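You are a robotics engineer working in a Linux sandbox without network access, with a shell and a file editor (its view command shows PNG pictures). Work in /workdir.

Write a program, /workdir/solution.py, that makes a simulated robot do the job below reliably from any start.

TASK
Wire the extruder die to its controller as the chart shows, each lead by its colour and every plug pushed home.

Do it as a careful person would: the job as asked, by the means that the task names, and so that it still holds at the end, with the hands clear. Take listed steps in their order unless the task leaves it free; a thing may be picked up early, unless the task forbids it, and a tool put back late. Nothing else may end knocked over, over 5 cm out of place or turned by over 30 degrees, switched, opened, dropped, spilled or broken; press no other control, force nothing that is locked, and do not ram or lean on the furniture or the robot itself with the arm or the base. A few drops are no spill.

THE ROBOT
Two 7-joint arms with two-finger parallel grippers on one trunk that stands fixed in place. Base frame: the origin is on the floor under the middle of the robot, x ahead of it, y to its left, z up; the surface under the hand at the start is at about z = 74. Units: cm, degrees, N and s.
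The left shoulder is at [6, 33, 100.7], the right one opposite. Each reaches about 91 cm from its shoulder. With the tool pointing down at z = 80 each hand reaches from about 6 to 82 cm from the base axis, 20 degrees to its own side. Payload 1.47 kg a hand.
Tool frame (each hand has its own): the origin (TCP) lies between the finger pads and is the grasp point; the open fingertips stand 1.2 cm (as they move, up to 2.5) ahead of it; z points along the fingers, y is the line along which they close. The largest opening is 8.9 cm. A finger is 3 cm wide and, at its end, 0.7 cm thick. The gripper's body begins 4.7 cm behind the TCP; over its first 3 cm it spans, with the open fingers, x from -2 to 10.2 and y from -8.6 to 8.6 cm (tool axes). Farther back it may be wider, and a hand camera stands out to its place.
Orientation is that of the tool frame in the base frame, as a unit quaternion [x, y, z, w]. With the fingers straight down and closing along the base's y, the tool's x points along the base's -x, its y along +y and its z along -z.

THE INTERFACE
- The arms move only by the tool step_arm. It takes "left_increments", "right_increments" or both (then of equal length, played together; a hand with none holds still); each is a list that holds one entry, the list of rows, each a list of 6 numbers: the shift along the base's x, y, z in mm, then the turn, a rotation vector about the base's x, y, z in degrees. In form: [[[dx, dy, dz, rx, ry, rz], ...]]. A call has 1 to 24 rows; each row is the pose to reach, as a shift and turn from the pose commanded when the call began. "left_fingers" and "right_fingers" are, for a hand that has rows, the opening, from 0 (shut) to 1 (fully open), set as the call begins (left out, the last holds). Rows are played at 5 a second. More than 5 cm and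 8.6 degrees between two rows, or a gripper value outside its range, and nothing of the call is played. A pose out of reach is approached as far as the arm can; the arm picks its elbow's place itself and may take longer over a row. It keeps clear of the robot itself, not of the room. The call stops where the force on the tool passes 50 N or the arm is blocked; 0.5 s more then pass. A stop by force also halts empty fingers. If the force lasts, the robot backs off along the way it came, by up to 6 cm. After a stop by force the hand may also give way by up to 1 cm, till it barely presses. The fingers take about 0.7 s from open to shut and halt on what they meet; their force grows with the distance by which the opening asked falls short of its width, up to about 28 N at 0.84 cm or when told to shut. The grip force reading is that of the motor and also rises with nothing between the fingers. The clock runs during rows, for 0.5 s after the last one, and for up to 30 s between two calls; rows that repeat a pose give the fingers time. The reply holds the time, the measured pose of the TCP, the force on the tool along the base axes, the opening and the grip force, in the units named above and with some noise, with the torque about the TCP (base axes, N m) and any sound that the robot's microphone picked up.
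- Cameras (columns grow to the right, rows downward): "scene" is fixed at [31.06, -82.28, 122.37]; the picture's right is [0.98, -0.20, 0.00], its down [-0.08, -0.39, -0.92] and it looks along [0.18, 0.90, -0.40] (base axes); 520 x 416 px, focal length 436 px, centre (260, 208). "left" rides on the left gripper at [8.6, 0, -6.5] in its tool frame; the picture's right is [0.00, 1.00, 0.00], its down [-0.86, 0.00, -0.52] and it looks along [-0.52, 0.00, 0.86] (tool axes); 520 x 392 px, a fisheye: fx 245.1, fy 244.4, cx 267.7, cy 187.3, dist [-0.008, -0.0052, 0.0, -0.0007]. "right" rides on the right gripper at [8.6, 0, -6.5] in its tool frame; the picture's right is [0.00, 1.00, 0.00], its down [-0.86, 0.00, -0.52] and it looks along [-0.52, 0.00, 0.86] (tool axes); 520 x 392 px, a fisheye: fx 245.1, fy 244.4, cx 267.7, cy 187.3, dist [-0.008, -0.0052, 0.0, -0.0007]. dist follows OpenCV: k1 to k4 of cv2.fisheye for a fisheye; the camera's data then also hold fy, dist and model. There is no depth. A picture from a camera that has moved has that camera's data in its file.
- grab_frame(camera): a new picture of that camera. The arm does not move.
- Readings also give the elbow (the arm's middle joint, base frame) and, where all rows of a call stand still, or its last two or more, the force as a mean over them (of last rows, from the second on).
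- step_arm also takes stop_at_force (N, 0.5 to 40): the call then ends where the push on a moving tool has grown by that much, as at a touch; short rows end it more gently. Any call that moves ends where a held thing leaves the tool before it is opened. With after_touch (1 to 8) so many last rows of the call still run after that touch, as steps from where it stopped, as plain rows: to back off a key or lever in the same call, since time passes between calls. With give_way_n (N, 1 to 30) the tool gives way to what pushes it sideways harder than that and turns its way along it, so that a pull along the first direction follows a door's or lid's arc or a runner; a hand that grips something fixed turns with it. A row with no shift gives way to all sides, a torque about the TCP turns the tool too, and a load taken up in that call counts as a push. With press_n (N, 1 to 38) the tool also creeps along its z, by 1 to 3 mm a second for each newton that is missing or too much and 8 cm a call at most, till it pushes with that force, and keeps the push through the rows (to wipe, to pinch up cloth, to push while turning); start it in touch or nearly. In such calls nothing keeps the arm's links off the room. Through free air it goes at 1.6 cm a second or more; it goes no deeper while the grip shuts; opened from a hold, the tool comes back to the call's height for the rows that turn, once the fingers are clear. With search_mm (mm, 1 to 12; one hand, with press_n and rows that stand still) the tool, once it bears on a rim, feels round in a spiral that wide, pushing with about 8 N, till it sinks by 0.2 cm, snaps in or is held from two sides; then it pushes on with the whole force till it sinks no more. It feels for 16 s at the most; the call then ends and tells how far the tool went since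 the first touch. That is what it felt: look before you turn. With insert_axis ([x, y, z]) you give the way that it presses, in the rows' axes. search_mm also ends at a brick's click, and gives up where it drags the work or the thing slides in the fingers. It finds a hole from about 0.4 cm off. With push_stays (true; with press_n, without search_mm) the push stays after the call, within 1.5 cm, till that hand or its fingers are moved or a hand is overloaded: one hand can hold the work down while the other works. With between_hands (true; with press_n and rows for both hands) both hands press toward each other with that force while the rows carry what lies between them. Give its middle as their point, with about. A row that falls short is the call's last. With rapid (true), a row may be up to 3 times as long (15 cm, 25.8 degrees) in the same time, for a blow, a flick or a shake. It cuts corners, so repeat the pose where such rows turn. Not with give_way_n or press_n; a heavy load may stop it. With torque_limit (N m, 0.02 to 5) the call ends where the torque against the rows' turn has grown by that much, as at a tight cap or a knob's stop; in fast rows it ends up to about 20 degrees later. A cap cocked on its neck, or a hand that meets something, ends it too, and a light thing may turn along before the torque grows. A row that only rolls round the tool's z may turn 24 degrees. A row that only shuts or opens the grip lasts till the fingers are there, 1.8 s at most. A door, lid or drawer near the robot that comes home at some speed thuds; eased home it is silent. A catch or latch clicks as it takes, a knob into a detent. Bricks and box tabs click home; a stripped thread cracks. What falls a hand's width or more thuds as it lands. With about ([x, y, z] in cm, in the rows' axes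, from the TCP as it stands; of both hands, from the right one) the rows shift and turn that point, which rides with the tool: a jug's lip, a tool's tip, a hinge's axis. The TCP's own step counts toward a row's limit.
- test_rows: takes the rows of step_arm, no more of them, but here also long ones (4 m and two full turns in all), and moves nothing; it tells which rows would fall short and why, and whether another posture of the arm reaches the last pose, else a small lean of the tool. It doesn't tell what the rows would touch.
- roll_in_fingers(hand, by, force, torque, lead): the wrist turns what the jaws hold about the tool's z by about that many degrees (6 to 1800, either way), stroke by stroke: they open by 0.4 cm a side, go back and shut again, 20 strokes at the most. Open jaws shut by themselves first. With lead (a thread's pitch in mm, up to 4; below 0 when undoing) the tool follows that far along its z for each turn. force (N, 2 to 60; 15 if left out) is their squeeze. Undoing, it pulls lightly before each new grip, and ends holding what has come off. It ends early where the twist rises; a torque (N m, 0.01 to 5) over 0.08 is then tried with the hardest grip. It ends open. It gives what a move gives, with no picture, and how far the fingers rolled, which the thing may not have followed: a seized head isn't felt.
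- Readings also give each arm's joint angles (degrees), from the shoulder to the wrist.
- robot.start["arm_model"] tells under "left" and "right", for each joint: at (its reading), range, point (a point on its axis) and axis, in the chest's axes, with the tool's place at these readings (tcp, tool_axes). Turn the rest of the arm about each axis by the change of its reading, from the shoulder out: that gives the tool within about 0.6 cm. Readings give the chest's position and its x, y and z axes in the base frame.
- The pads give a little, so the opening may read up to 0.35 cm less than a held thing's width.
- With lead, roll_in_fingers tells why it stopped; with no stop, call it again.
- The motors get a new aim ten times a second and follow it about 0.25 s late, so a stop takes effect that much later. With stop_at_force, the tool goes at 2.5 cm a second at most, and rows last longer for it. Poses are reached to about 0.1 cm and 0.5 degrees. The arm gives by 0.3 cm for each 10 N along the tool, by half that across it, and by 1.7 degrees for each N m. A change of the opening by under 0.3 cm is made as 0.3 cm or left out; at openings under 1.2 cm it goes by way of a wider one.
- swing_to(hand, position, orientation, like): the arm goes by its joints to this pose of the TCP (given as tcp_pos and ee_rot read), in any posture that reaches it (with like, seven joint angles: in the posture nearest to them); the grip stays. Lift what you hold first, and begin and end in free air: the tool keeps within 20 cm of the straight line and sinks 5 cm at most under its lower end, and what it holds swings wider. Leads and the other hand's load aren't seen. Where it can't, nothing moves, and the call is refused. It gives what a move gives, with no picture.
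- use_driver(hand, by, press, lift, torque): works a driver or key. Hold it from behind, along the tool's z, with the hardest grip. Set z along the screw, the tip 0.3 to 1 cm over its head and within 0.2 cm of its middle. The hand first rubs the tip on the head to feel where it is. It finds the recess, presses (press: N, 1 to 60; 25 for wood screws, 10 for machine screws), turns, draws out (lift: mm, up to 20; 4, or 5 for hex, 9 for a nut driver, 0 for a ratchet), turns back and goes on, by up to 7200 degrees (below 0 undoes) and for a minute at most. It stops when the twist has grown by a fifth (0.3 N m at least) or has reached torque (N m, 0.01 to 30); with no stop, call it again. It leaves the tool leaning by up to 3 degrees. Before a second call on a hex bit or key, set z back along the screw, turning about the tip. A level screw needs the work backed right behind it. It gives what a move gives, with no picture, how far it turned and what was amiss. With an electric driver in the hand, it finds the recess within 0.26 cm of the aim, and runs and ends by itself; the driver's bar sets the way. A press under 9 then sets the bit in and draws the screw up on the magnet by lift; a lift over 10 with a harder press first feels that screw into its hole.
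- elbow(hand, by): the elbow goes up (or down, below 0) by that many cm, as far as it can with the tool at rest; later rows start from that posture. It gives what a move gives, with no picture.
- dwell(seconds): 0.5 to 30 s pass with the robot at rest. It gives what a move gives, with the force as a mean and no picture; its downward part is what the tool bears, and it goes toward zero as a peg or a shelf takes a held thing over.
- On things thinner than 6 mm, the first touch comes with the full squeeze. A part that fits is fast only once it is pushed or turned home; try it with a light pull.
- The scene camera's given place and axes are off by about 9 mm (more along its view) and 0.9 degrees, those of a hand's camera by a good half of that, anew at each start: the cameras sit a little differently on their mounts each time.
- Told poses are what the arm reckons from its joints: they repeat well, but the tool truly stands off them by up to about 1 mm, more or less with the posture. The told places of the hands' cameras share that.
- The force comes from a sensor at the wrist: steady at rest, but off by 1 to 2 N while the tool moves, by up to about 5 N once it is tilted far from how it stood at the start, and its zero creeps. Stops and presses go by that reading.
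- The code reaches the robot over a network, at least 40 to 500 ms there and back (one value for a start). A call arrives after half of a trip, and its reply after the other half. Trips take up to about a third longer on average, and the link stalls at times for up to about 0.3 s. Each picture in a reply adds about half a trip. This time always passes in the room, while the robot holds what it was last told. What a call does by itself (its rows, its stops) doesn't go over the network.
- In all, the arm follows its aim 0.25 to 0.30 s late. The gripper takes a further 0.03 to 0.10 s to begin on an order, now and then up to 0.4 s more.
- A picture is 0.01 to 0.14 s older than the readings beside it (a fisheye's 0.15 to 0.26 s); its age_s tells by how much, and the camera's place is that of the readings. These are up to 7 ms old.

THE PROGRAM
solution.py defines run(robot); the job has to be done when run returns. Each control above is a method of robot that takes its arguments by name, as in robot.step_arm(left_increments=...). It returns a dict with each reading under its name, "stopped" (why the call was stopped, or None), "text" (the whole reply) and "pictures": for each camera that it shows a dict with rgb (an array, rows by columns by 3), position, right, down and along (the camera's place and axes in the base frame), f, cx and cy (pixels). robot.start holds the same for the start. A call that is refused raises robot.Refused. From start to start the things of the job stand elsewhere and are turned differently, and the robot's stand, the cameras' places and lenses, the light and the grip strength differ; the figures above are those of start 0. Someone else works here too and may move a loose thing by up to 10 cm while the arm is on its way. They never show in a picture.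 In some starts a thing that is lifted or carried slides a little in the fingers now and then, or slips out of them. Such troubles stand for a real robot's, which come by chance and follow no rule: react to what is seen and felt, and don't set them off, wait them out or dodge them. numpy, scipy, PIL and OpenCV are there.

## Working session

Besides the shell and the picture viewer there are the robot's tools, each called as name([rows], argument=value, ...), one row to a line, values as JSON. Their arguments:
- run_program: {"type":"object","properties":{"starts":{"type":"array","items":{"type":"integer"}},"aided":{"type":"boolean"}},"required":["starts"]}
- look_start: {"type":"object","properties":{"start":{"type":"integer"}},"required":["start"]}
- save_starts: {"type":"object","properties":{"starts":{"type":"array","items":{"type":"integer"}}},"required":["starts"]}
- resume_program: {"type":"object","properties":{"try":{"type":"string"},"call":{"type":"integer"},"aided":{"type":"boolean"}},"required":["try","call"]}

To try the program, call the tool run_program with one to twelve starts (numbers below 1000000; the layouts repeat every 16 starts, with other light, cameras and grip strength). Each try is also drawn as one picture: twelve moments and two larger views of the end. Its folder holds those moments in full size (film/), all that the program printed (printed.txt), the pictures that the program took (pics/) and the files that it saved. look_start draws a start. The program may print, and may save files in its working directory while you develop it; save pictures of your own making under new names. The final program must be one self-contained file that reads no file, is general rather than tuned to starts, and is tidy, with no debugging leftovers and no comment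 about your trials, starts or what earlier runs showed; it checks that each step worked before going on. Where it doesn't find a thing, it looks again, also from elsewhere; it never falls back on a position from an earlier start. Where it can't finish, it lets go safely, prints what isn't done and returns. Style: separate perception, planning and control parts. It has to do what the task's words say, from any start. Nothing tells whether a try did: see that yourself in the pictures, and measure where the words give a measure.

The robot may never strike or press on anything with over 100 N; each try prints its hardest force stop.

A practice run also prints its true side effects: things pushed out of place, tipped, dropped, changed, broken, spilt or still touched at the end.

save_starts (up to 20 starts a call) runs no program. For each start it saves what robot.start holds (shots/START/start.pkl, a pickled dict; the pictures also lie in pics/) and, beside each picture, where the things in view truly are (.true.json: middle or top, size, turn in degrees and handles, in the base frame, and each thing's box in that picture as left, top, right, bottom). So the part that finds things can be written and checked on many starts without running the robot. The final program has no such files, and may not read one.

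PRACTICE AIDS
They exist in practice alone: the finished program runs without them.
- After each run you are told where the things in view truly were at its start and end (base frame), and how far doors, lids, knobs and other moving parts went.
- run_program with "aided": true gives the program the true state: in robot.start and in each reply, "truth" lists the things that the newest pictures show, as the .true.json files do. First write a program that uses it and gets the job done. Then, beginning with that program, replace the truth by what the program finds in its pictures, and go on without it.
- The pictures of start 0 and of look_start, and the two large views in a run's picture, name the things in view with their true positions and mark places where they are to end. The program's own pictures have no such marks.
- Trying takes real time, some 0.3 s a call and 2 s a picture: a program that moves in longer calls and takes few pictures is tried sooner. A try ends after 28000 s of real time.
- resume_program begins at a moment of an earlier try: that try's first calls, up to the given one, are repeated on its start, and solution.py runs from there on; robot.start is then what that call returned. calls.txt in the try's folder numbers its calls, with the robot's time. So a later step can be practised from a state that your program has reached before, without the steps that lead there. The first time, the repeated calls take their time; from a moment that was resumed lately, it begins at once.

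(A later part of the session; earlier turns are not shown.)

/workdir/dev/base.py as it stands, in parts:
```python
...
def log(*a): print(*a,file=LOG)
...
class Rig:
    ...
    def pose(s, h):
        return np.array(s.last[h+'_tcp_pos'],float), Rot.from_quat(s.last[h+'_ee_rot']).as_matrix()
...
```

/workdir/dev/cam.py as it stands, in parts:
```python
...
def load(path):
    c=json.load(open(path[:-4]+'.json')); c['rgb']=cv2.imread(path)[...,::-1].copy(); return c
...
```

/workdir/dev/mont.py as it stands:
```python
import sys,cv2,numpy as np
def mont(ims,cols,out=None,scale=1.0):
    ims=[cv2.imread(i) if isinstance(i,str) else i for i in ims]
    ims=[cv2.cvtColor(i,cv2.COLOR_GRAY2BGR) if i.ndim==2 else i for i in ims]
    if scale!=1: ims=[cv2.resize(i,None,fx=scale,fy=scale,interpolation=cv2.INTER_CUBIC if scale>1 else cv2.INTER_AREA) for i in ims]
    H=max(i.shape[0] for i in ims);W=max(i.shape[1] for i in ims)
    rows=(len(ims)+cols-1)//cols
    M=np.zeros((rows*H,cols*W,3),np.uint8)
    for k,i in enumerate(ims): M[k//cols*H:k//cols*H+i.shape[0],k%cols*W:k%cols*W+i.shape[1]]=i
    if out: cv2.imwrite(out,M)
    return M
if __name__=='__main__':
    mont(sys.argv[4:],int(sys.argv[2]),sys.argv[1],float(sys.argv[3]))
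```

View /workdir/pics/a.png

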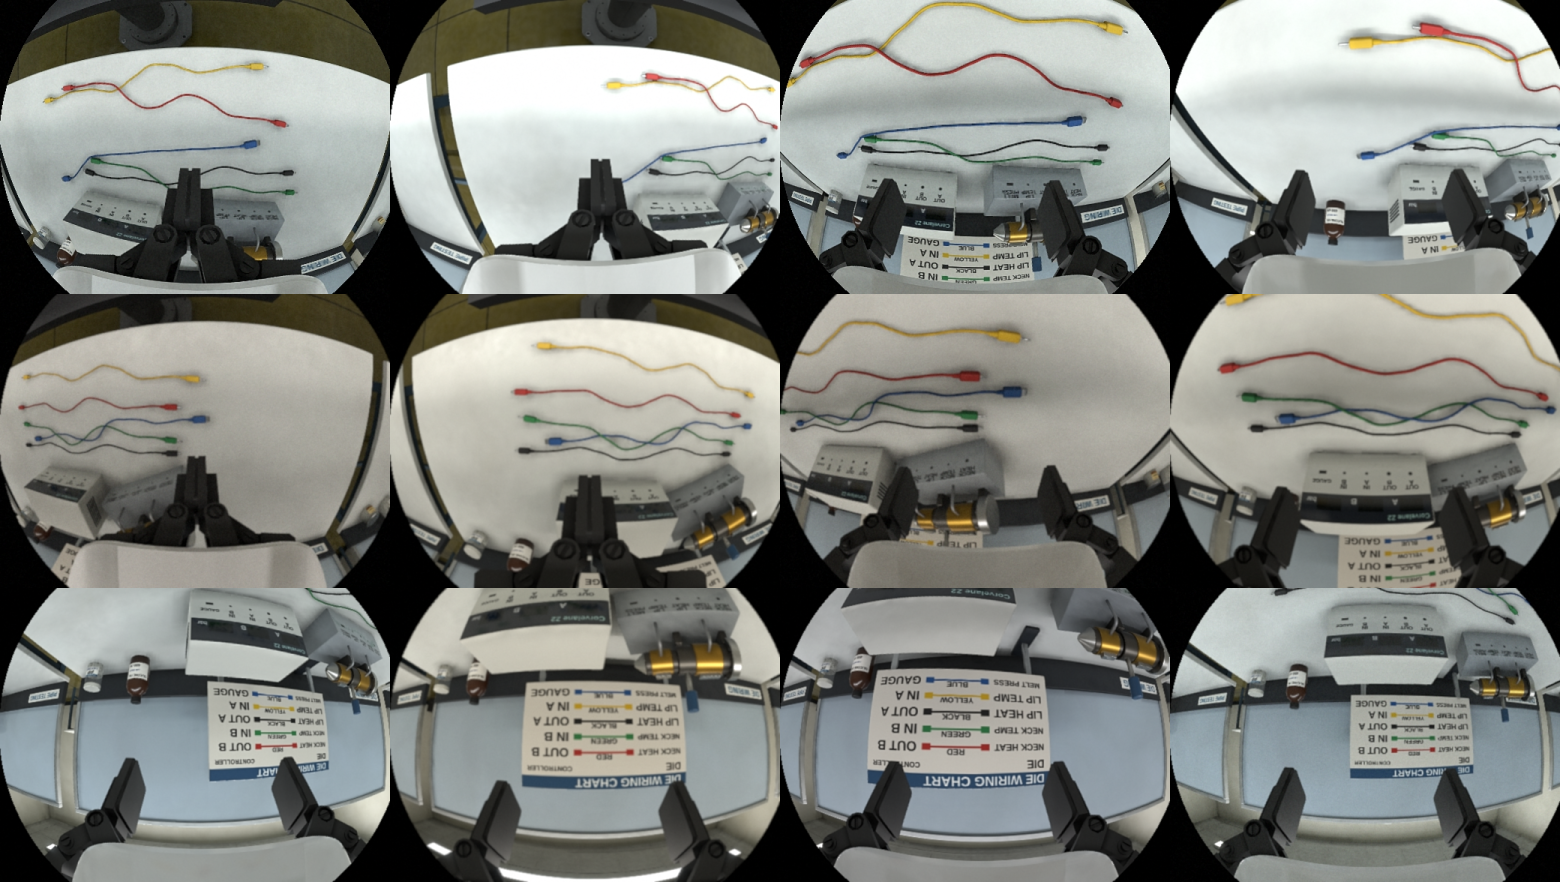

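```bash
cd /workdir; mkdir -p src; cat > src/a_head.py <<'EOF'
"""Wire the extruder die to its controller as the chart shows.

Units are cm and degrees in the robot's base frame. The file has four parts:
geometry, perception (pictures in, places out), planning (places in, poses out)
and control (the only part that talks to the robot).
"""
import itertools
from dataclasses import dataclass, field, replace

import cv2
import numpy as np
from scipy import ndimage
from scipy.optimize import least_squares, linear_sum_assignment
from scipy.spatial import cKDTree
from scipy.spatial.transform import Rotation

# ----------------------------------------------------------------------------
# Sizes of the equipment
# ----------------------------------------------------------------------------
BENCH_Z = 74.0              # rough; each hand feels for the true height
SOCKET_HEIGHT = 4.9         # above the bench
SOCKET_PITCH = 4.0
SOCKETS = 5
BOX_WIDTH, BOX_DEPTH = 23.0, 13.0

BODY_LENGTH, BODY_HEIGHT, BODY_ROUNDING = 2.8, 1.2, 0.22
RELIEF_LENGTH, RELIEF_RADII = 1.05, (0.39, 0.27)
CABLE_RADIUS = 0.22


@dataclass(frozen=True)
class PlugType:
    width: float            # of the body
    pin: float              # length of the metal part
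    hole: float             # area of its socket's mouth
    flat: bool              # it fits only with its broad side up


BARREL = PlugType(1.3, 0.95, 0.33, False)
JACK = PlugType(1.3, 1.4, 0.16, False)
BLADE = PlugType(1.6, 0.9, 0.73, True)
PLUG_TYPES = {"red": BARREL, "black": BARREL, "green": JACK, "yellow": JACK, "blue": BLADE}
COLOURS = tuple(PLUG_TYPES)

# ----------------------------------------------------------------------------
# Geometry
# ----------------------------------------------------------------------------
UP = np.array([0.0, 0.0, 1.0])


def heading(yaw):
    return np.array([np.cos(np.radians(yaw)), np.sin(np.radians(yaw)), 0.0])


def wrap(angle):
    return (angle + 180.0) % 360.0 - 180.0


def attitude(yaw, pitch=0.0, roll=0.0):
    """Axes with x along the heading and raised by pitch, then rolled about x."""
    return Rotation.from_euler("ZYX", [yaw, -pitch, roll], degrees=True).as_matrix()


def tool_axes(yaw, lean=0.0, roll=0.0):
    """Fingers down and the camera at the back; lean swings the fingertips ahead."""
    return attitude(yaw, 0.0, roll) @ attitude(0.0, lean) @ np.diag([-1.0, 1.0, -1.0])


@dataclass(frozen=True)
class Pose:
    at: np.ndarray
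    axes: np.ndarray

    def to_world(self, points):
        return np.asarray(points) @ self.axes.T + self.at

    def to_local(self, points):
        return (np.asarray(points) - self.at) @ self.axes

    def shifted(self, by):
        return Pose(self.at + by, self.axes)

    def turn_to(self, other):
        return Rotation.from_matrix(other.axes @ self.axes.T).as_rotvec(degrees=True)

    def toward(self, other, share):
        turn = Rotation.from_rotvec(self.turn_to(other) * share, degrees=True).as_matrix()
        return Pose(self.at + (other.at - self.at) * share, turn @ self.axes)


def grid(us, vs):
    return np.meshgrid(np.asarray(us, float), np.asarray(vs, float))


def steps(low, high, step):
    return np.arange(low, high + step / 2, step)


@dataclass(frozen=True)
class View:
    """A hand camera's picture, with the camera's pose (axes: right, down, along)."""
    rgb: np.ndarray
    pose: Pose
    focal: np.ndarray
    centre: np.ndarray
    dist: np.ndarray

    @staticmethod
    def of(picture):
        axes = np.array([picture["right"], picture["down"], picture["along"]], float).T
        return View(np.asarray(picture["rgb"], np.float32),
                    Pose(np.array(picture["position"], float), axes),
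                    np.array([picture["f"], picture["fy"]], float),
                    np.array([picture["cx"], picture["cy"]], float),
                    np.array(picture["dist"], float))

    def remounted(self, mount):
        """The view with the camera shifted and turned by mount, in its own axes."""
        turn = Rotation.from_rotvec(mount[3:], degrees=True).as_matrix()
        return replace(self, pose=Pose(self.pose.to_world(mount[:3]), self.pose.axes @ turn))

    def _stretch(self, angle):
        return 1 + sum(k * angle ** (2 * i + 2) for i, k in enumerate(self.dist))

    def project(self, points):
        local = self.pose.to_local(points)
        off_axis = np.hypot(local[..., 0], local[..., 1]) + 1e-9
        angle = np.minimum(np.arctan2(off_axis, local[..., 2]), 1.5)
        scale = angle * self._stretch(angle) / off_axis
        return local[..., :2] * scale[..., None] * self.focal + self.centre

    def rays(self, pixels):
        flat = (np.asarray(pixels, float) - self.centre) / self.focal
        radius = np.hypot(flat[..., 0], flat[..., 1]) + 1e-9
        angle = radius
        for _ in range(4):
            angle = radius / self._stretch(angle)
        local = np.concatenate([flat * (np.sin(angle) / radius)[..., None],
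                                np.cos(angle)[..., None]], axis=-1)
        return local @ self.pose.axes.T

    def on_level(self, pixels, z):
        """Where the pixels' rays meet the level plane at height z."""
        rays = self.rays(pixels)
        reach = (z - self.pose.at[2]) / np.minimum(rays[..., 2:], -1e-3)
        return self.pose.at + rays * reach

    def sample(self, image, points, outside=0.0):
        """The values of an image of this view at a 2-D array of world points."""
        pixels = self.project(points).astype(np.float32)
        return cv2.remap(image, pixels[..., 0], pixels[..., 1], cv2.INTER_LINEAR,
                         borderValue=(outside,) * 4)

    @property
    def grey(self):
        return self.rgb.mean(axis=2)


def blur(image, sigma):
    return cv2.GaussianBlur(np.asarray(image, np.float32), (0, 0), sigma)


def disc(radius):
    return cv2.getStructuringElement(cv2.MORPH_ELLIPSE, (2 * radius + 1,) * 2)

EOF
cat > src/b_panel.py <<'EOF'

# ----------------------------------------------------------------------------
# Perception: the socket panels
# ----------------------------------------------------------------------------
SOCKET_OFFSETS = (np.arange(SOCKETS) - (SOCKETS - 1) / 2) * SOCKET_PITCH


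@dataclass(frozen=True)
class Panel:
    """A box's upright front: its middle socket, and the heading into the box."""
    middle: np.ndarray
    yaw: float

    @property
    def inward(self):
        return heading(self.yaw)

    def at(self, right, up=0.0, out=0.0):
        """Points by their place on the panel, as seen from the front."""
        right, up, out = (np.asarray(v, float)[..., None] for v in (right, up, out))
        return self.middle + right * heading(self.yaw - 90) + up * UP - out * self.inward

    def socket(self, index):
        return self.at(SOCKET_OFFSETS[index])


def dark_spots(view):
    """Pixels of small round spots that are darker than their surroundings."""
    log_grey = np.log(view.grey + 8.0)
    roundness = np.zeros_like(log_grey)
    for sigma in (1.2, 2.0):
        smooth = blur(log_grey, sigma)
        xx, yy, xy = (cv2.Sobel(smooth, -1, *order) / 4 for order in ((2, 0), (0, 2), (1, 1)))
        weaker_bend = (xx + yy) / 2 - np.hypot((xx - yy) / 2, xy)
        roundness = np.maximum(roundness, weaker_bend * sigma ** 2)
    peaks = (roundness == cv2.dilate(roundness, disc(3))) & (roundness > 0.011) & (view.grey > 20)
    return np.argwhere(peaks)[:, ::-1]


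def panel_likeness(view, panel):
    """How clearly the view shows a row of holes with labels above and a blank face below."""
    right, up = grid(steps(-10, 10, 0.125), steps(-3.0, 2.6, 0.125))
    face = blur(view.sample(view.grey, panel.at(right, up)), 1.0)
    shade = blur(np.median(face[up[:, 0] < 0.7], axis=0)[None], 8.0)
    darkness = 1 - face / (shade + 1.0)
    aside = np.abs(right[..., None] - SOCKET_OFFSETS)
    blank = (up < -1.1) | ((up < 0.5) & (aside.min(axis=2) > 1.2))
    detail = darkness - blur(darkness, 5.0)
    holes = sorted(detail[(aside[..., k] < 0.35) & (np.abs(up) < 0.35)].max() for k in range(SOCKETS))
    labels = darkness[(aside.min(axis=2) < 0.8) & (up > 1.3)].mean()
    if labels < 0.04:
        return 0.0
    return (holes[0] + holes[1]) / 2 / (detail[blank].std() + 0.004)


def find_panels(view, bench_z):
    """The panels in a view, as (likeness, panel), best first."""
    spots = view.on_level(dark_spots(view), bench_z + SOCKET_HEIGHT)
    spots = spots[np.linalg.norm(spots - view.pose.at, axis=1) < 65]
    if len(spots) < SOCKETS:
        return []
    tree = cKDTree(spots)
    found = []
    span = SOCKET_OFFSETS[-1] - SOCKET_OFFSETS[0]
    for i, j in tree.query_pairs(span * 1.07):
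        left, right = sorted((spots[i], spots[j]), key=lambda spot: -spot[1])
        across = right - left
        yaw = np.degrees(np.arctan2(across[1], across[0])) + 90
        if np.linalg.norm(across) < span * 0.93 or abs(yaw) > 45:
            continue
        misses = tree.query(left + np.outer([0.25, 0.5, 0.75], across))[0]
        if np.sort(misses)[1] < 0.4:
            panel = Panel((left + right) / 2, yaw)
            found.append((panel_likeness(view, panel), panel))
    return distinct_panels(found)


def distinct_panels(found):
    kept = []
    for likeness, panel in sorted(found, key=lambda entry: -entry[0]):
        if likeness > 4.0 and all(np.linalg.norm(panel.middle - other.middle) > 18 for _, other in kept):
            kept.append((likeness, panel))
    return kept


def find_hole(view, panel, index, within):
    """The pixel and the area of a socket's mouth near its expected place, or None."""
    cell = 0.05
    right, up = grid(steps(-1.9, 1.9, cell), steps(-1.6, 1.6, cell))
    patch = blur(view.sample(view.grey, panel.at(right + SOCKET_OFFSETS[index], up)), 1.5)
    shade = blur(cv2.morphologyEx(patch, cv2.MORPH_CLOSE, np.ones((25, 25))), 6.0)
    darkness = 1 - patch / (shade + 1e-3)
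    darkness -= np.median(darkness)
    blobs, count = ndimage.label(darkness > 0.13)
    best = None
    for blob in (blobs == k + 1 for k in range(count)):
        depth = darkness[blob].max()
        core = blob & (darkness > depth / 2)
        size = np.array([np.ptp(right[core]), np.ptp(up[core])])
        if depth < 0.18 or size.min() < 0.2 or size[0] > 1.7 or size[1] > 1.1:
            continue
        around = cv2.dilate(core.astype(np.uint8), disc(9)).astype(bool)
        ring = around & ~cv2.dilate(core.astype(np.uint8), disc(6)).astype(bool)
        if patch[ring].min() < 0.78 * patch[ring].max() or patch[ring].min() < 25:
            continue
        weight = np.clip(darkness - depth / 4, 0, None) * around
        spot = np.array([(weight * right).sum(), (weight * up).sum()]) / weight.sum()
        if np.linalg.norm(spot) < within:
            within = np.linalg.norm(spot)
            best = view.project(panel.at(spot[0] + SOCKET_OFFSETS[index], spot[1])), core.sum() * cell ** 2
    return best


def fit_panel(views, panel, mount, refit_mount):
    """Fit a panel's place, and if asked the camera's mount, to the holes in the views.

    Returns the panel, the mount and the holes that agree, as (view, socket, area).
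    """
    def unpack(x):
        return Panel(np.array([x[0], x[1], panel.middle[2]]), x[2]), x[3:] if refit_mount else mount

    def errors(x, holes):
        fitted, fitted_mount = unpack(x)
        seen = [view.remounted(fitted_mount).project(fitted.at(SOCKET_OFFSETS)) for view in views]
        pixels = [seen[v][k] - pixel for v, k, (pixel, _) in holes]
        return np.concatenate(pixels + [(x - first) * stiffness])

    first = np.array([*panel.middle[:2], panel.yaw, *(mount if refit_mount else ())])
    stiffness = np.array([0.05, 0.05, 0.05] + [0.3] * (len(first) - 3))
    x, holes = first, []
    for within in (1.2, 0.7, 0.3):
        fitted, fitted_mount = unpack(x)
        holes = [(v, k, find_hole(view.remounted(fitted_mount), fitted, k, within))
                 for v, view in enumerate(views) for k in range(SOCKETS)]
        holes = [hole for hole in holes if hole[2] is not None]
        x = least_squares(errors, x, args=(holes,), loss="soft_l1", f_scale=0.5).x
    misses = np.linalg.norm(errors(x, holes)[:2 * len(holes)].reshape(-1, 2), axis=1)
    return (*unpack(x), [(v, k, area) for (v, k, (_, area)), miss in zip(holes, misses) if miss < 1.5])

EOF
cat > dev/lib.py <<'EOF'
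import sys,glob,pickle,json,time,os
sys.path.insert(0,'/workdir/dev')
from mont import mont
SRC=''.join(open(f).read() for f in sorted(glob.glob('/workdir/src/*.py')))
open('/tmp/sol.py','w').write(SRC); sys.path.insert(0,'/tmp')
from sol import *
import sol
np.set_printoptions(precision=2,suppress=True,linewidth=200)
def V(path): return View.of(pickle.load(open(path,'rb'))[0])
def bgr(a): return np.clip(a,0,255).astype(np.uint8)[...,::-1].copy()
EOF
cat > dev/t_panel.py <<'EOF'
from lib import *
for d in sorted(glob.glob('/workdir/runs/008_start*')):
    T={t['name']:t for t in pickle.load(open(d+'/truth.pkl','rb'))}
    tr=[np.array(T[n]['centre'])[:2]-6.5*heading(T[n]['yaw']+90)[:2] for n in ('extruder die','heater controller') if n in T]
    o=[]
    for n in ['ol','or','pl','pr','ch']:
        t=time.time(); f=find_panels(V(f'{d}/{n}.pkl'),74.0)
        o.append(n+':'+' '.join('%.0f(%.1f)'%(s,min(np.linalg.norm(p.middle[:2]-q) for q in tr)) for s,p in f))
    print(d[-2:],len(tr),' | '.join(o),'%.2f'%(time.time()-t))
for i in range(16):
    d=pickle.load(open(f'/workdir/shots/{i}/start.pkl','rb'))
    print(i,[[(round(float(s)),p.middle[:2].round(1).tolist(),round(p.yaw)) for s,p in find_panels(View.of(d['pictures'][h]),74.)] for h in ('left','right')])
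EOF
python3 dev/t_panel.py
```

```text
17 2 ol:14(0.8) | or:9(0.3) | pl: | pr:16(0.4) 7(1.6) | ch: 0.08
18 2 ol: | or:9(0.9) | pl: | pr: | ch:15(0.3) 6(0.5) 0.09
19 1 ol:9(0.9) | or: | pl:18(1.1) | pr:24(0.9) 10(33.7) | ch:10(33.8) 0.20
20 1 ol:8(1.8) | or:7(28.0) | pl:10(2.8) | pr:15(1.6) | ch:13(28.2) 0.23
21 1 ol: | or:6(24.5) | pl:7(2.1) | pr: | ch:10(23.8) 0.13
22 2 ol:8(0.7) 7(0.1) | or:5(0.4) | pl:16(0.2) 15(0.5) | pr:20(0.4) 11(1.1) | ch: 0.09
23 2 ol:5(1.4) | or:7(1.3) | pl:9(1.1) 8(1.7) | pr:18(1.9) 11(1.9) | ch:19(1.0) 12(1.1) 0.34
24 2 ol:5(0.3) | or: | pl:10(0.7) 7(4.1) | pr:6(1.9) | ch:5(0.7) 0.09
25 1 ol:6(0.3) | or:8(28.7) | pl:14(0.5) | pr:19(0.6) | ch: 0.27
26 1 ol:9(0.3) | or:10(0.2) | pl:4(32.6) | pr: | ch:16(0.2) 9(32.3) 0.10
29 2 ol:10(0.3) | or: | pl:12(0.7) | pr:5(2.6) | ch:17(0.3) 7(1.0) 0.20
48 2 ol:7(1.0) | or:5(0.6) | pl:16(0.5) 13(1.0) | pr: | ch: 0.43
0 [[(10, [55.7, -11.2], -6), (10, [54.5, 21.2], 5)], [(6, [56.7, -11.1], -5)]]
1 [[(9, [53.8, 22.4], 4), (8, [58.3, -6.0], -6)], [(5, [58.0, -4.7], -5)]]
2 [[(10, [65.6, 36.0], -9)], [(13, [67.3, 6.0], -7)]]
3 [[(10, [58.2, -7.3], 2), (10, [62.4, 26.7], -14)], [(9, [59.1, -7.1], 3)]]
4 [[(8, [63.7, 13.1], 0), (5, [63.2, -16.2], 5)], [(11, [63.3, -15.8], 4)]]
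5 [[(11, [60.2, -11.4], -2), (10, [61.4, 12.1], 22)], [(10, [60.5, -11.5], -2), (8, [61.8, 12.3], 21)]]
6 [[(5, [55.2, -10.1], -9), (5, [54.5, 22.3], 5)], [(12, [55.2, -10.0], -9)]]
7 [[(8, [64.4, 22.9], -4), (7, [66.0, -8.0], -3)], [(7, [66.1, -9.2], -5)]]
8 [[(10, [61.8, 27.1], -3), (8, [61.4, -5.0], 10)], [(6, [61.1, -4.8], 10)]]
9 [[(6, [58.3, 20.7], 3), (5, [55.0, -8.2], 0)], [(9, [56.4, -8.5], 0), (5, [60.0, 21.8], 2)]]
10 [[], [(13, [69.6, -0.3], 4)]]
11 [[(7, [60.1, 14.9], -3)], [(10, [58.9, -15.5], 2), (6, [60.5, 15.4], -2)]]
12 [[(9, [54.5, 3.3], -7), (6, [54.5, 28.3], -2)], [(10, [53.9, 2.6], -6), (6, [53.6, 28.0], -2)]]
13 [[], [(8, [65.4, -3.9], -12)]]
14 [[(7, [69.1, 13.2], 0)], [(7, [67.2, -21.3], 2)]]
15 [[(9, [57.1, 16.8], -8), (9, [54.9, -14.7], 2)], [(7, [56.4, -13.5], 2)]]
```

```bash
cd /workdir; python3 - <<'EOF'
import re
s=open('src/b_panel.py').read()
a=s.index('def find_panels'); b=s.index('def distinct_panels')
s=s[:a]+'''def find_panels(view, bench_z):
    """The panels in a view, as (likeness, panel), best first."""
    eye = view.pose.at
    spots = view.on_level(dark_spots(view), bench_z + SOCKET_HEIGHT)
    spots = spots[np.linalg.norm(spots - eye, axis=1) < 65]
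    if len(spots) < SOCKETS:
        return []
    tree = cKDTree(spots)
    found = []
    span = SOCKET_OFFSETS[-1] - SOCKET_OFFSETS[0]
    for i, j in tree.query_pairs(span * 1.15):
        left, right = sorted((spots[i], spots[j]), key=lambda spot: -spot[1])
        across = right - left
        yaw = np.degrees(np.arctan2(across[1], across[0])) + 90
        scale = span / np.linalg.norm(across)
        if abs(scale - 1) * (eye[2] - left[2]) > 2.0 or abs(yaw) > 45:
            continue
        misses = tree.query(left + np.outer([0.25, 0.5, 0.75], across))[0]
        if np.sort(misses)[1] < 0.45:
            panel = Panel(eye + ((left + right) / 2 - eye) * scale, yaw)
            found.append((panel_likeness(view, panel), panel))
    return distinct_panels(found)


'''+s[b:]
open('src/b_panel.py','w').write(s)
EOF
python3 dev/t_panel.py | head -12
cat > dev/t_col.py <<'EOF'
from lib import *
import collections
S=collections.defaultdict(list)
def add(v,T):
    for t in T:
        if 'plug' in t['name']:
            c=np.array(t['centre']); 
            if np.linalg.norm(c-v.pose.at)>48: continue
            u=v.project(c).round().astype(int)
            if not(12<u[0]<508 and 12<u[1]<245): continue
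            P=v.rgb[u[1]-10:u[1]+11,u[0]-10:u[0]+11]; bg=np.percentile(P.reshape(-1,3),85,axis=0)
            Q=blur(P,1.0)/bg; k=np.unravel_index(Q.min(2).argmin(),Q.shape[:2]); S[t['name']].append(np.r_[Q[k],bg])
for d in sorted(glob.glob('/workdir/runs/008_start*')):
    T=pickle.load(open(d+'/truth.pkl','rb'))
    for n in ['ol','or','pl','pr']: add(V(f'{d}/{n}.pkl'),T)
for i in range(16):
    d=pickle.load(open(f'/workdir/shots/{i}/start.pkl','rb'))
    for h in ('left','right'): add(View.of(d['pictures'][h]),json.load(open(f'/workdir/shots/{i}/pics/000_{h}.true.json'))['things'])
for k,a in S.items():
    a=np.array(a); print(k,len(a),'\n',np.percentile(a,[3,25,50,75,97],axis=0))
EOF
python3 dev/t_col.py
```

```text
17 2 ol:14(0.8) | or:9(0.1) | pl: | pr:16(0.4) 8(1.0) | ch: 0.12
18 2 ol:6(4.1) | or:9(0.7) | pl: | pr: | ch:15(0.5) 6(0.1) 0.11
19 1 ol:9(0.4) | or: | pl:20(0.7) | pr:23(0.6) 10(34.5) | ch:10(34.2) 0.32
20 1 ol:8(0.1) | or:7(28.8) | pl:14(0.4) | pr:17(0.7) | ch:13(28.2) 0.37
21 1 ol: | or: | pl:7(0.9) | pr:13(0.2) 10(23.7) | ch:10(24.0) 0.22
22 2 ol:8(0.6) 7(0.2) | or:5(0.2) | pl:15(1.6) 15(0.6) | pr:20(0.5) 12(0.3) | ch: 0.12
23 2 ol:5(0.8) | or:7(0.9) | pl:9(1.0) 8(0.5) | pr:19(1.4) 11(1.3) | ch:19(1.0) 12(1.5) 0.46
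24 2 ol:5(0.3) | or: | pl:10(0.2) 7(4.4) | pr:13(1.4) 6(0.4) | ch:5(0.9) 0.14
25 1 ol:6(0.6) | or:8(29.1) | pl:14(0.6) | pr:19(1.0) | ch: 0.37
26 1 ol:9(0.2) | or:10(0.3) | pl: | pr: | ch:16(0.8) 9(31.7) 0.15
29 2 ol:10(0.3) | or: | pl:12(0.5) | pr:8(0.2) 7(0.9) | ch:17(0.9) 8(0.7) 0.25
48 2 ol:7(0.5) | or:5(0.2) | pl:15(0.5) 13(1.6) | pr: | ch: 0.60
yellow plug 61 
 [[  0.45   0.31   0.12 152.   142.   136.2 ]
 [  0.67   0.62   0.25 184.   181.   172.  ]
 [  0.89   0.76   0.29 211.   202.   190.  ]
 [  0.96   0.83   0.33 226.   215.   209.  ]
 [  1.03   0.95   0.41 255.   247.6  247.8 ]]
red plug 61 
 [[  0.37   0.13   0.12 116.8  114.   112.6 ]
 [  0.57   0.2    0.19 154.   153.   148.  ]
 [  0.7    0.26   0.25 174.   177.   172.  ]
 [  0.8    0.3    0.28 201.   204.   195.  ]
 [  0.84   0.37   0.34 230.2  236.   226.6 ]]
blue plug 64 
 [[  0.12   0.21   0.32  88.57 100.13 104.91]
 [  0.16   0.25   0.4  143.   144.75 143.  ]
 [  0.23   0.35   0.53 159.   167.5  165.  ]
 [  0.28   0.41   0.64 178.5  185.25 184.25]
 [  0.36   0.46   0.75 211.22 215.66 208.22]]
green plug 59 
 [[  0.13   0.3    0.19 102.74 111.48 111.48]
 [  0.16   0.34   0.22 135.   140.5  137.5 ]
 [  0.23   0.45   0.28 160.   169.   162.  ]
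 [  0.29   0.58   0.37 180.   186.5  182.5 ]
 [  0.32   0.62   0.4  219.08 220.78 209.26]]
black plug 55 
 [[  0.11   0.12   0.12  82.86  87.44  86.68]
 [  0.15   0.15   0.15 135.5  140.5  140.  ]
 [  0.18   0.18   0.18 156.   162.   158.  ]
 [  0.23   0.23   0.23 180.   189.5  186.5 ]
 [  0.4    0.4    0.4  228.08 233.08 222.66]]
```

```bash
cd /workdir && ls && cat src/a_head.py
```

```text
dev
pics
runs
shots
solution.py
src
start0
"""Wire the extruder die to its controller as the chart shows.

Units are cm and degrees in the robot's base frame. The file has four parts:
geometry, perception (pictures in, places out), planning (places in, poses out)
and control (the only part that talks to the robot).
"""
import itertools
from dataclasses import dataclass, field, replace

import cv2
import numpy as np
from scipy import ndimage
from scipy.optimize import least_squares, linear_sum_assignment
from scipy.spatial import cKDTree
from scipy.spatial.transform import Rotation

# ----------------------------------------------------------------------------
# Sizes of the equipment
# ----------------------------------------------------------------------------
BENCH_Z = 74.0              # rough; each hand feels for the true height
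SOCKET_HEIGHT = 4.9         # above the bench
SOCKET_PITCH = 4.0
SOCKETS = 5
BOX_WIDTH, BOX_DEPTH = 23.0, 13.0

BODY_LENGTH, BODY_HEIGHT, BODY_ROUNDING = 2.8, 1.2, 0.22
RELIEF_LENGTH, RELIEF_RADII = 1.05, (0.39, 0.27)
CABLE_RADIUS = 0.22


@dataclass(frozen=True)
class PlugType:
    width: float            # of the body
    pin: float              # length of the metal part
    hole: float             # area of its socket's mouth
    flat: bool              # it fits only with its broad side up


BARREL = PlugType(1.3, 0.95, 0.33, False)
JACK = PlugType(1.3, 1.4, 0.16, False)
BLADE = PlugType(1.6, 0.9, 0.73, True)
PLUG_TYPES = {"red": BARREL, "black": BARREL, "green": JACK, "yellow": JACK, "blue": BLADE}
COLOURS = tuple(PLUG_TYPES)

# ----------------------------------------------------------------------------
# Geometry
# ----------------------------------------------------------------------------
UP = np.array([0.0, 0.0, 1.0])


def heading(yaw):
    return np.array([np.cos(np.radians(yaw)), np.sin(np.radians(yaw)), 0.0])


def wrap(angle):
    return (angle + 180.0) % 360.0 - 180.0


def attitude(yaw, pitch=0.0, roll=0.0):
    """Axes with x along the heading and raised by pitch, then rolled about x."""
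    return Rotation.from_euler("ZYX", [yaw, -pitch, roll], degrees=True).as_matrix()


def tool_axes(yaw, lean=0.0, roll=0.0):
    """Fingers down and the camera at the back; lean swings the fingertips ahead."""
    return attitude(yaw, 0.0, roll) @ attitude(0.0, lean) @ np.diag([-1.0, 1.0, -1.0])


@dataclass(frozen=True)
class Pose:
    at: np.ndarray
    axes: np.ndarray

    def to_world(self, points):
        return np.asarray(points) @ self.axes.T + self.at

    def to_local(self, points):
        return (np.asarray(points) - self.at) @ self.axes

    def shifted(self, by):
        return Pose(self.at + by, self.axes)

    def turn_to(self, other):
        return Rotation.from_matrix(other.axes @ self.axes.T).as_rotvec(degrees=True)

    def toward(self, other, share):
        turn = Rotation.from_rotvec(self.turn_to(other) * share, degrees=True).as_matrix()
        return Pose(self.at + (other.at - self.at) * share, turn @ self.axes)


def grid(us, vs):
    return np.meshgrid(np.asarray(us, float), np.asarray(vs, float))


def steps(low, high, step):
    return np.arange(low, high + step / 2, step)


@dataclass(frozen=True)
class View:
    """A hand camera's picture, with the camera's pose (axes: right, down, along)."""
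    rgb: np.ndarray
    pose: Pose
    focal: np.ndarray
    centre: np.ndarray
    dist: np.ndarray

    @staticmethod
    def of(picture):
        axes = np.array([picture["right"], picture["down"], picture["along"]], float).T
        return View(np.asarray(picture["rgb"], np.float32),
                    Pose(np.array(picture["position"], float), axes),
                    np.array([picture["f"], picture["fy"]], float),
                    np.array([picture["cx"], picture["cy"]], float),
                    np.array(picture["dist"], float))

    def remounted(self, mount):
        """The view with the camera shifted and turned by mount, in its own axes."""
        turn = Rotation.from_rotvec(mount[3:], degrees=True).as_matrix()
        return replace(self, pose=Pose(self.pose.to_world(mount[:3]), self.pose.axes @ turn))

    def _stretch(self, angle):
        return 1 + sum(k * angle ** (2 * i + 2) for i, k in enumerate(self.dist))

    def project(self, points):
        local = self.pose.to_local(points)
        off_axis = np.hypot(local[..., 0], local[..., 1]) + 1e-9
        angle = np.minimum(np.arctan2(off_axis, local[..., 2]), 1.5)
        scale = angle * self._stretch(angle) / off_axis
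        return local[..., :2] * scale[..., None] * self.focal + self.centre

    def rays(self, pixels):
        flat = (np.asarray(pixels, float) - self.centre) / self.focal
        radius = np.hypot(flat[..., 0], flat[..., 1]) + 1e-9
        angle = radius
        for _ in range(4):
            angle = radius / self._stretch(angle)
        local = np.concatenate([flat * (np.sin(angle) / radius)[..., None],
                                np.cos(angle)[..., None]], axis=-1)
        return local @ self.pose.axes.T

    def on_level(self, pixels, z):
        """Where the pixels' rays meet the level plane at height z."""
        rays = self.rays(pixels)
        reach = (z - self.pose.at[2]) / np.minimum(rays[..., 2:], -1e-3)
        return self.pose.at + rays * reach

    def sample(self, image, points, outside=0.0):
        """The values of an image of this view at a 2-D array of world points."""
        pixels = self.project(points).astype(np.float32)
        return cv2.remap(image, pixels[..., 0], pixels[..., 1], cv2.INTER_LINEAR,
                         borderValue=(outside,) * 4)

    @property
    def grey(self):
        return self.rgb.mean(axis=2)


def blur(image, sigma):
    return cv2.GaussianBlur(np.asarray(image, np.float32), (0, 0), sigma)


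def disc(radius):
    return cv2.getStructuringElement(cv2.MORPH_ELLIPSE, (2 * radius + 1,) * 2)
```

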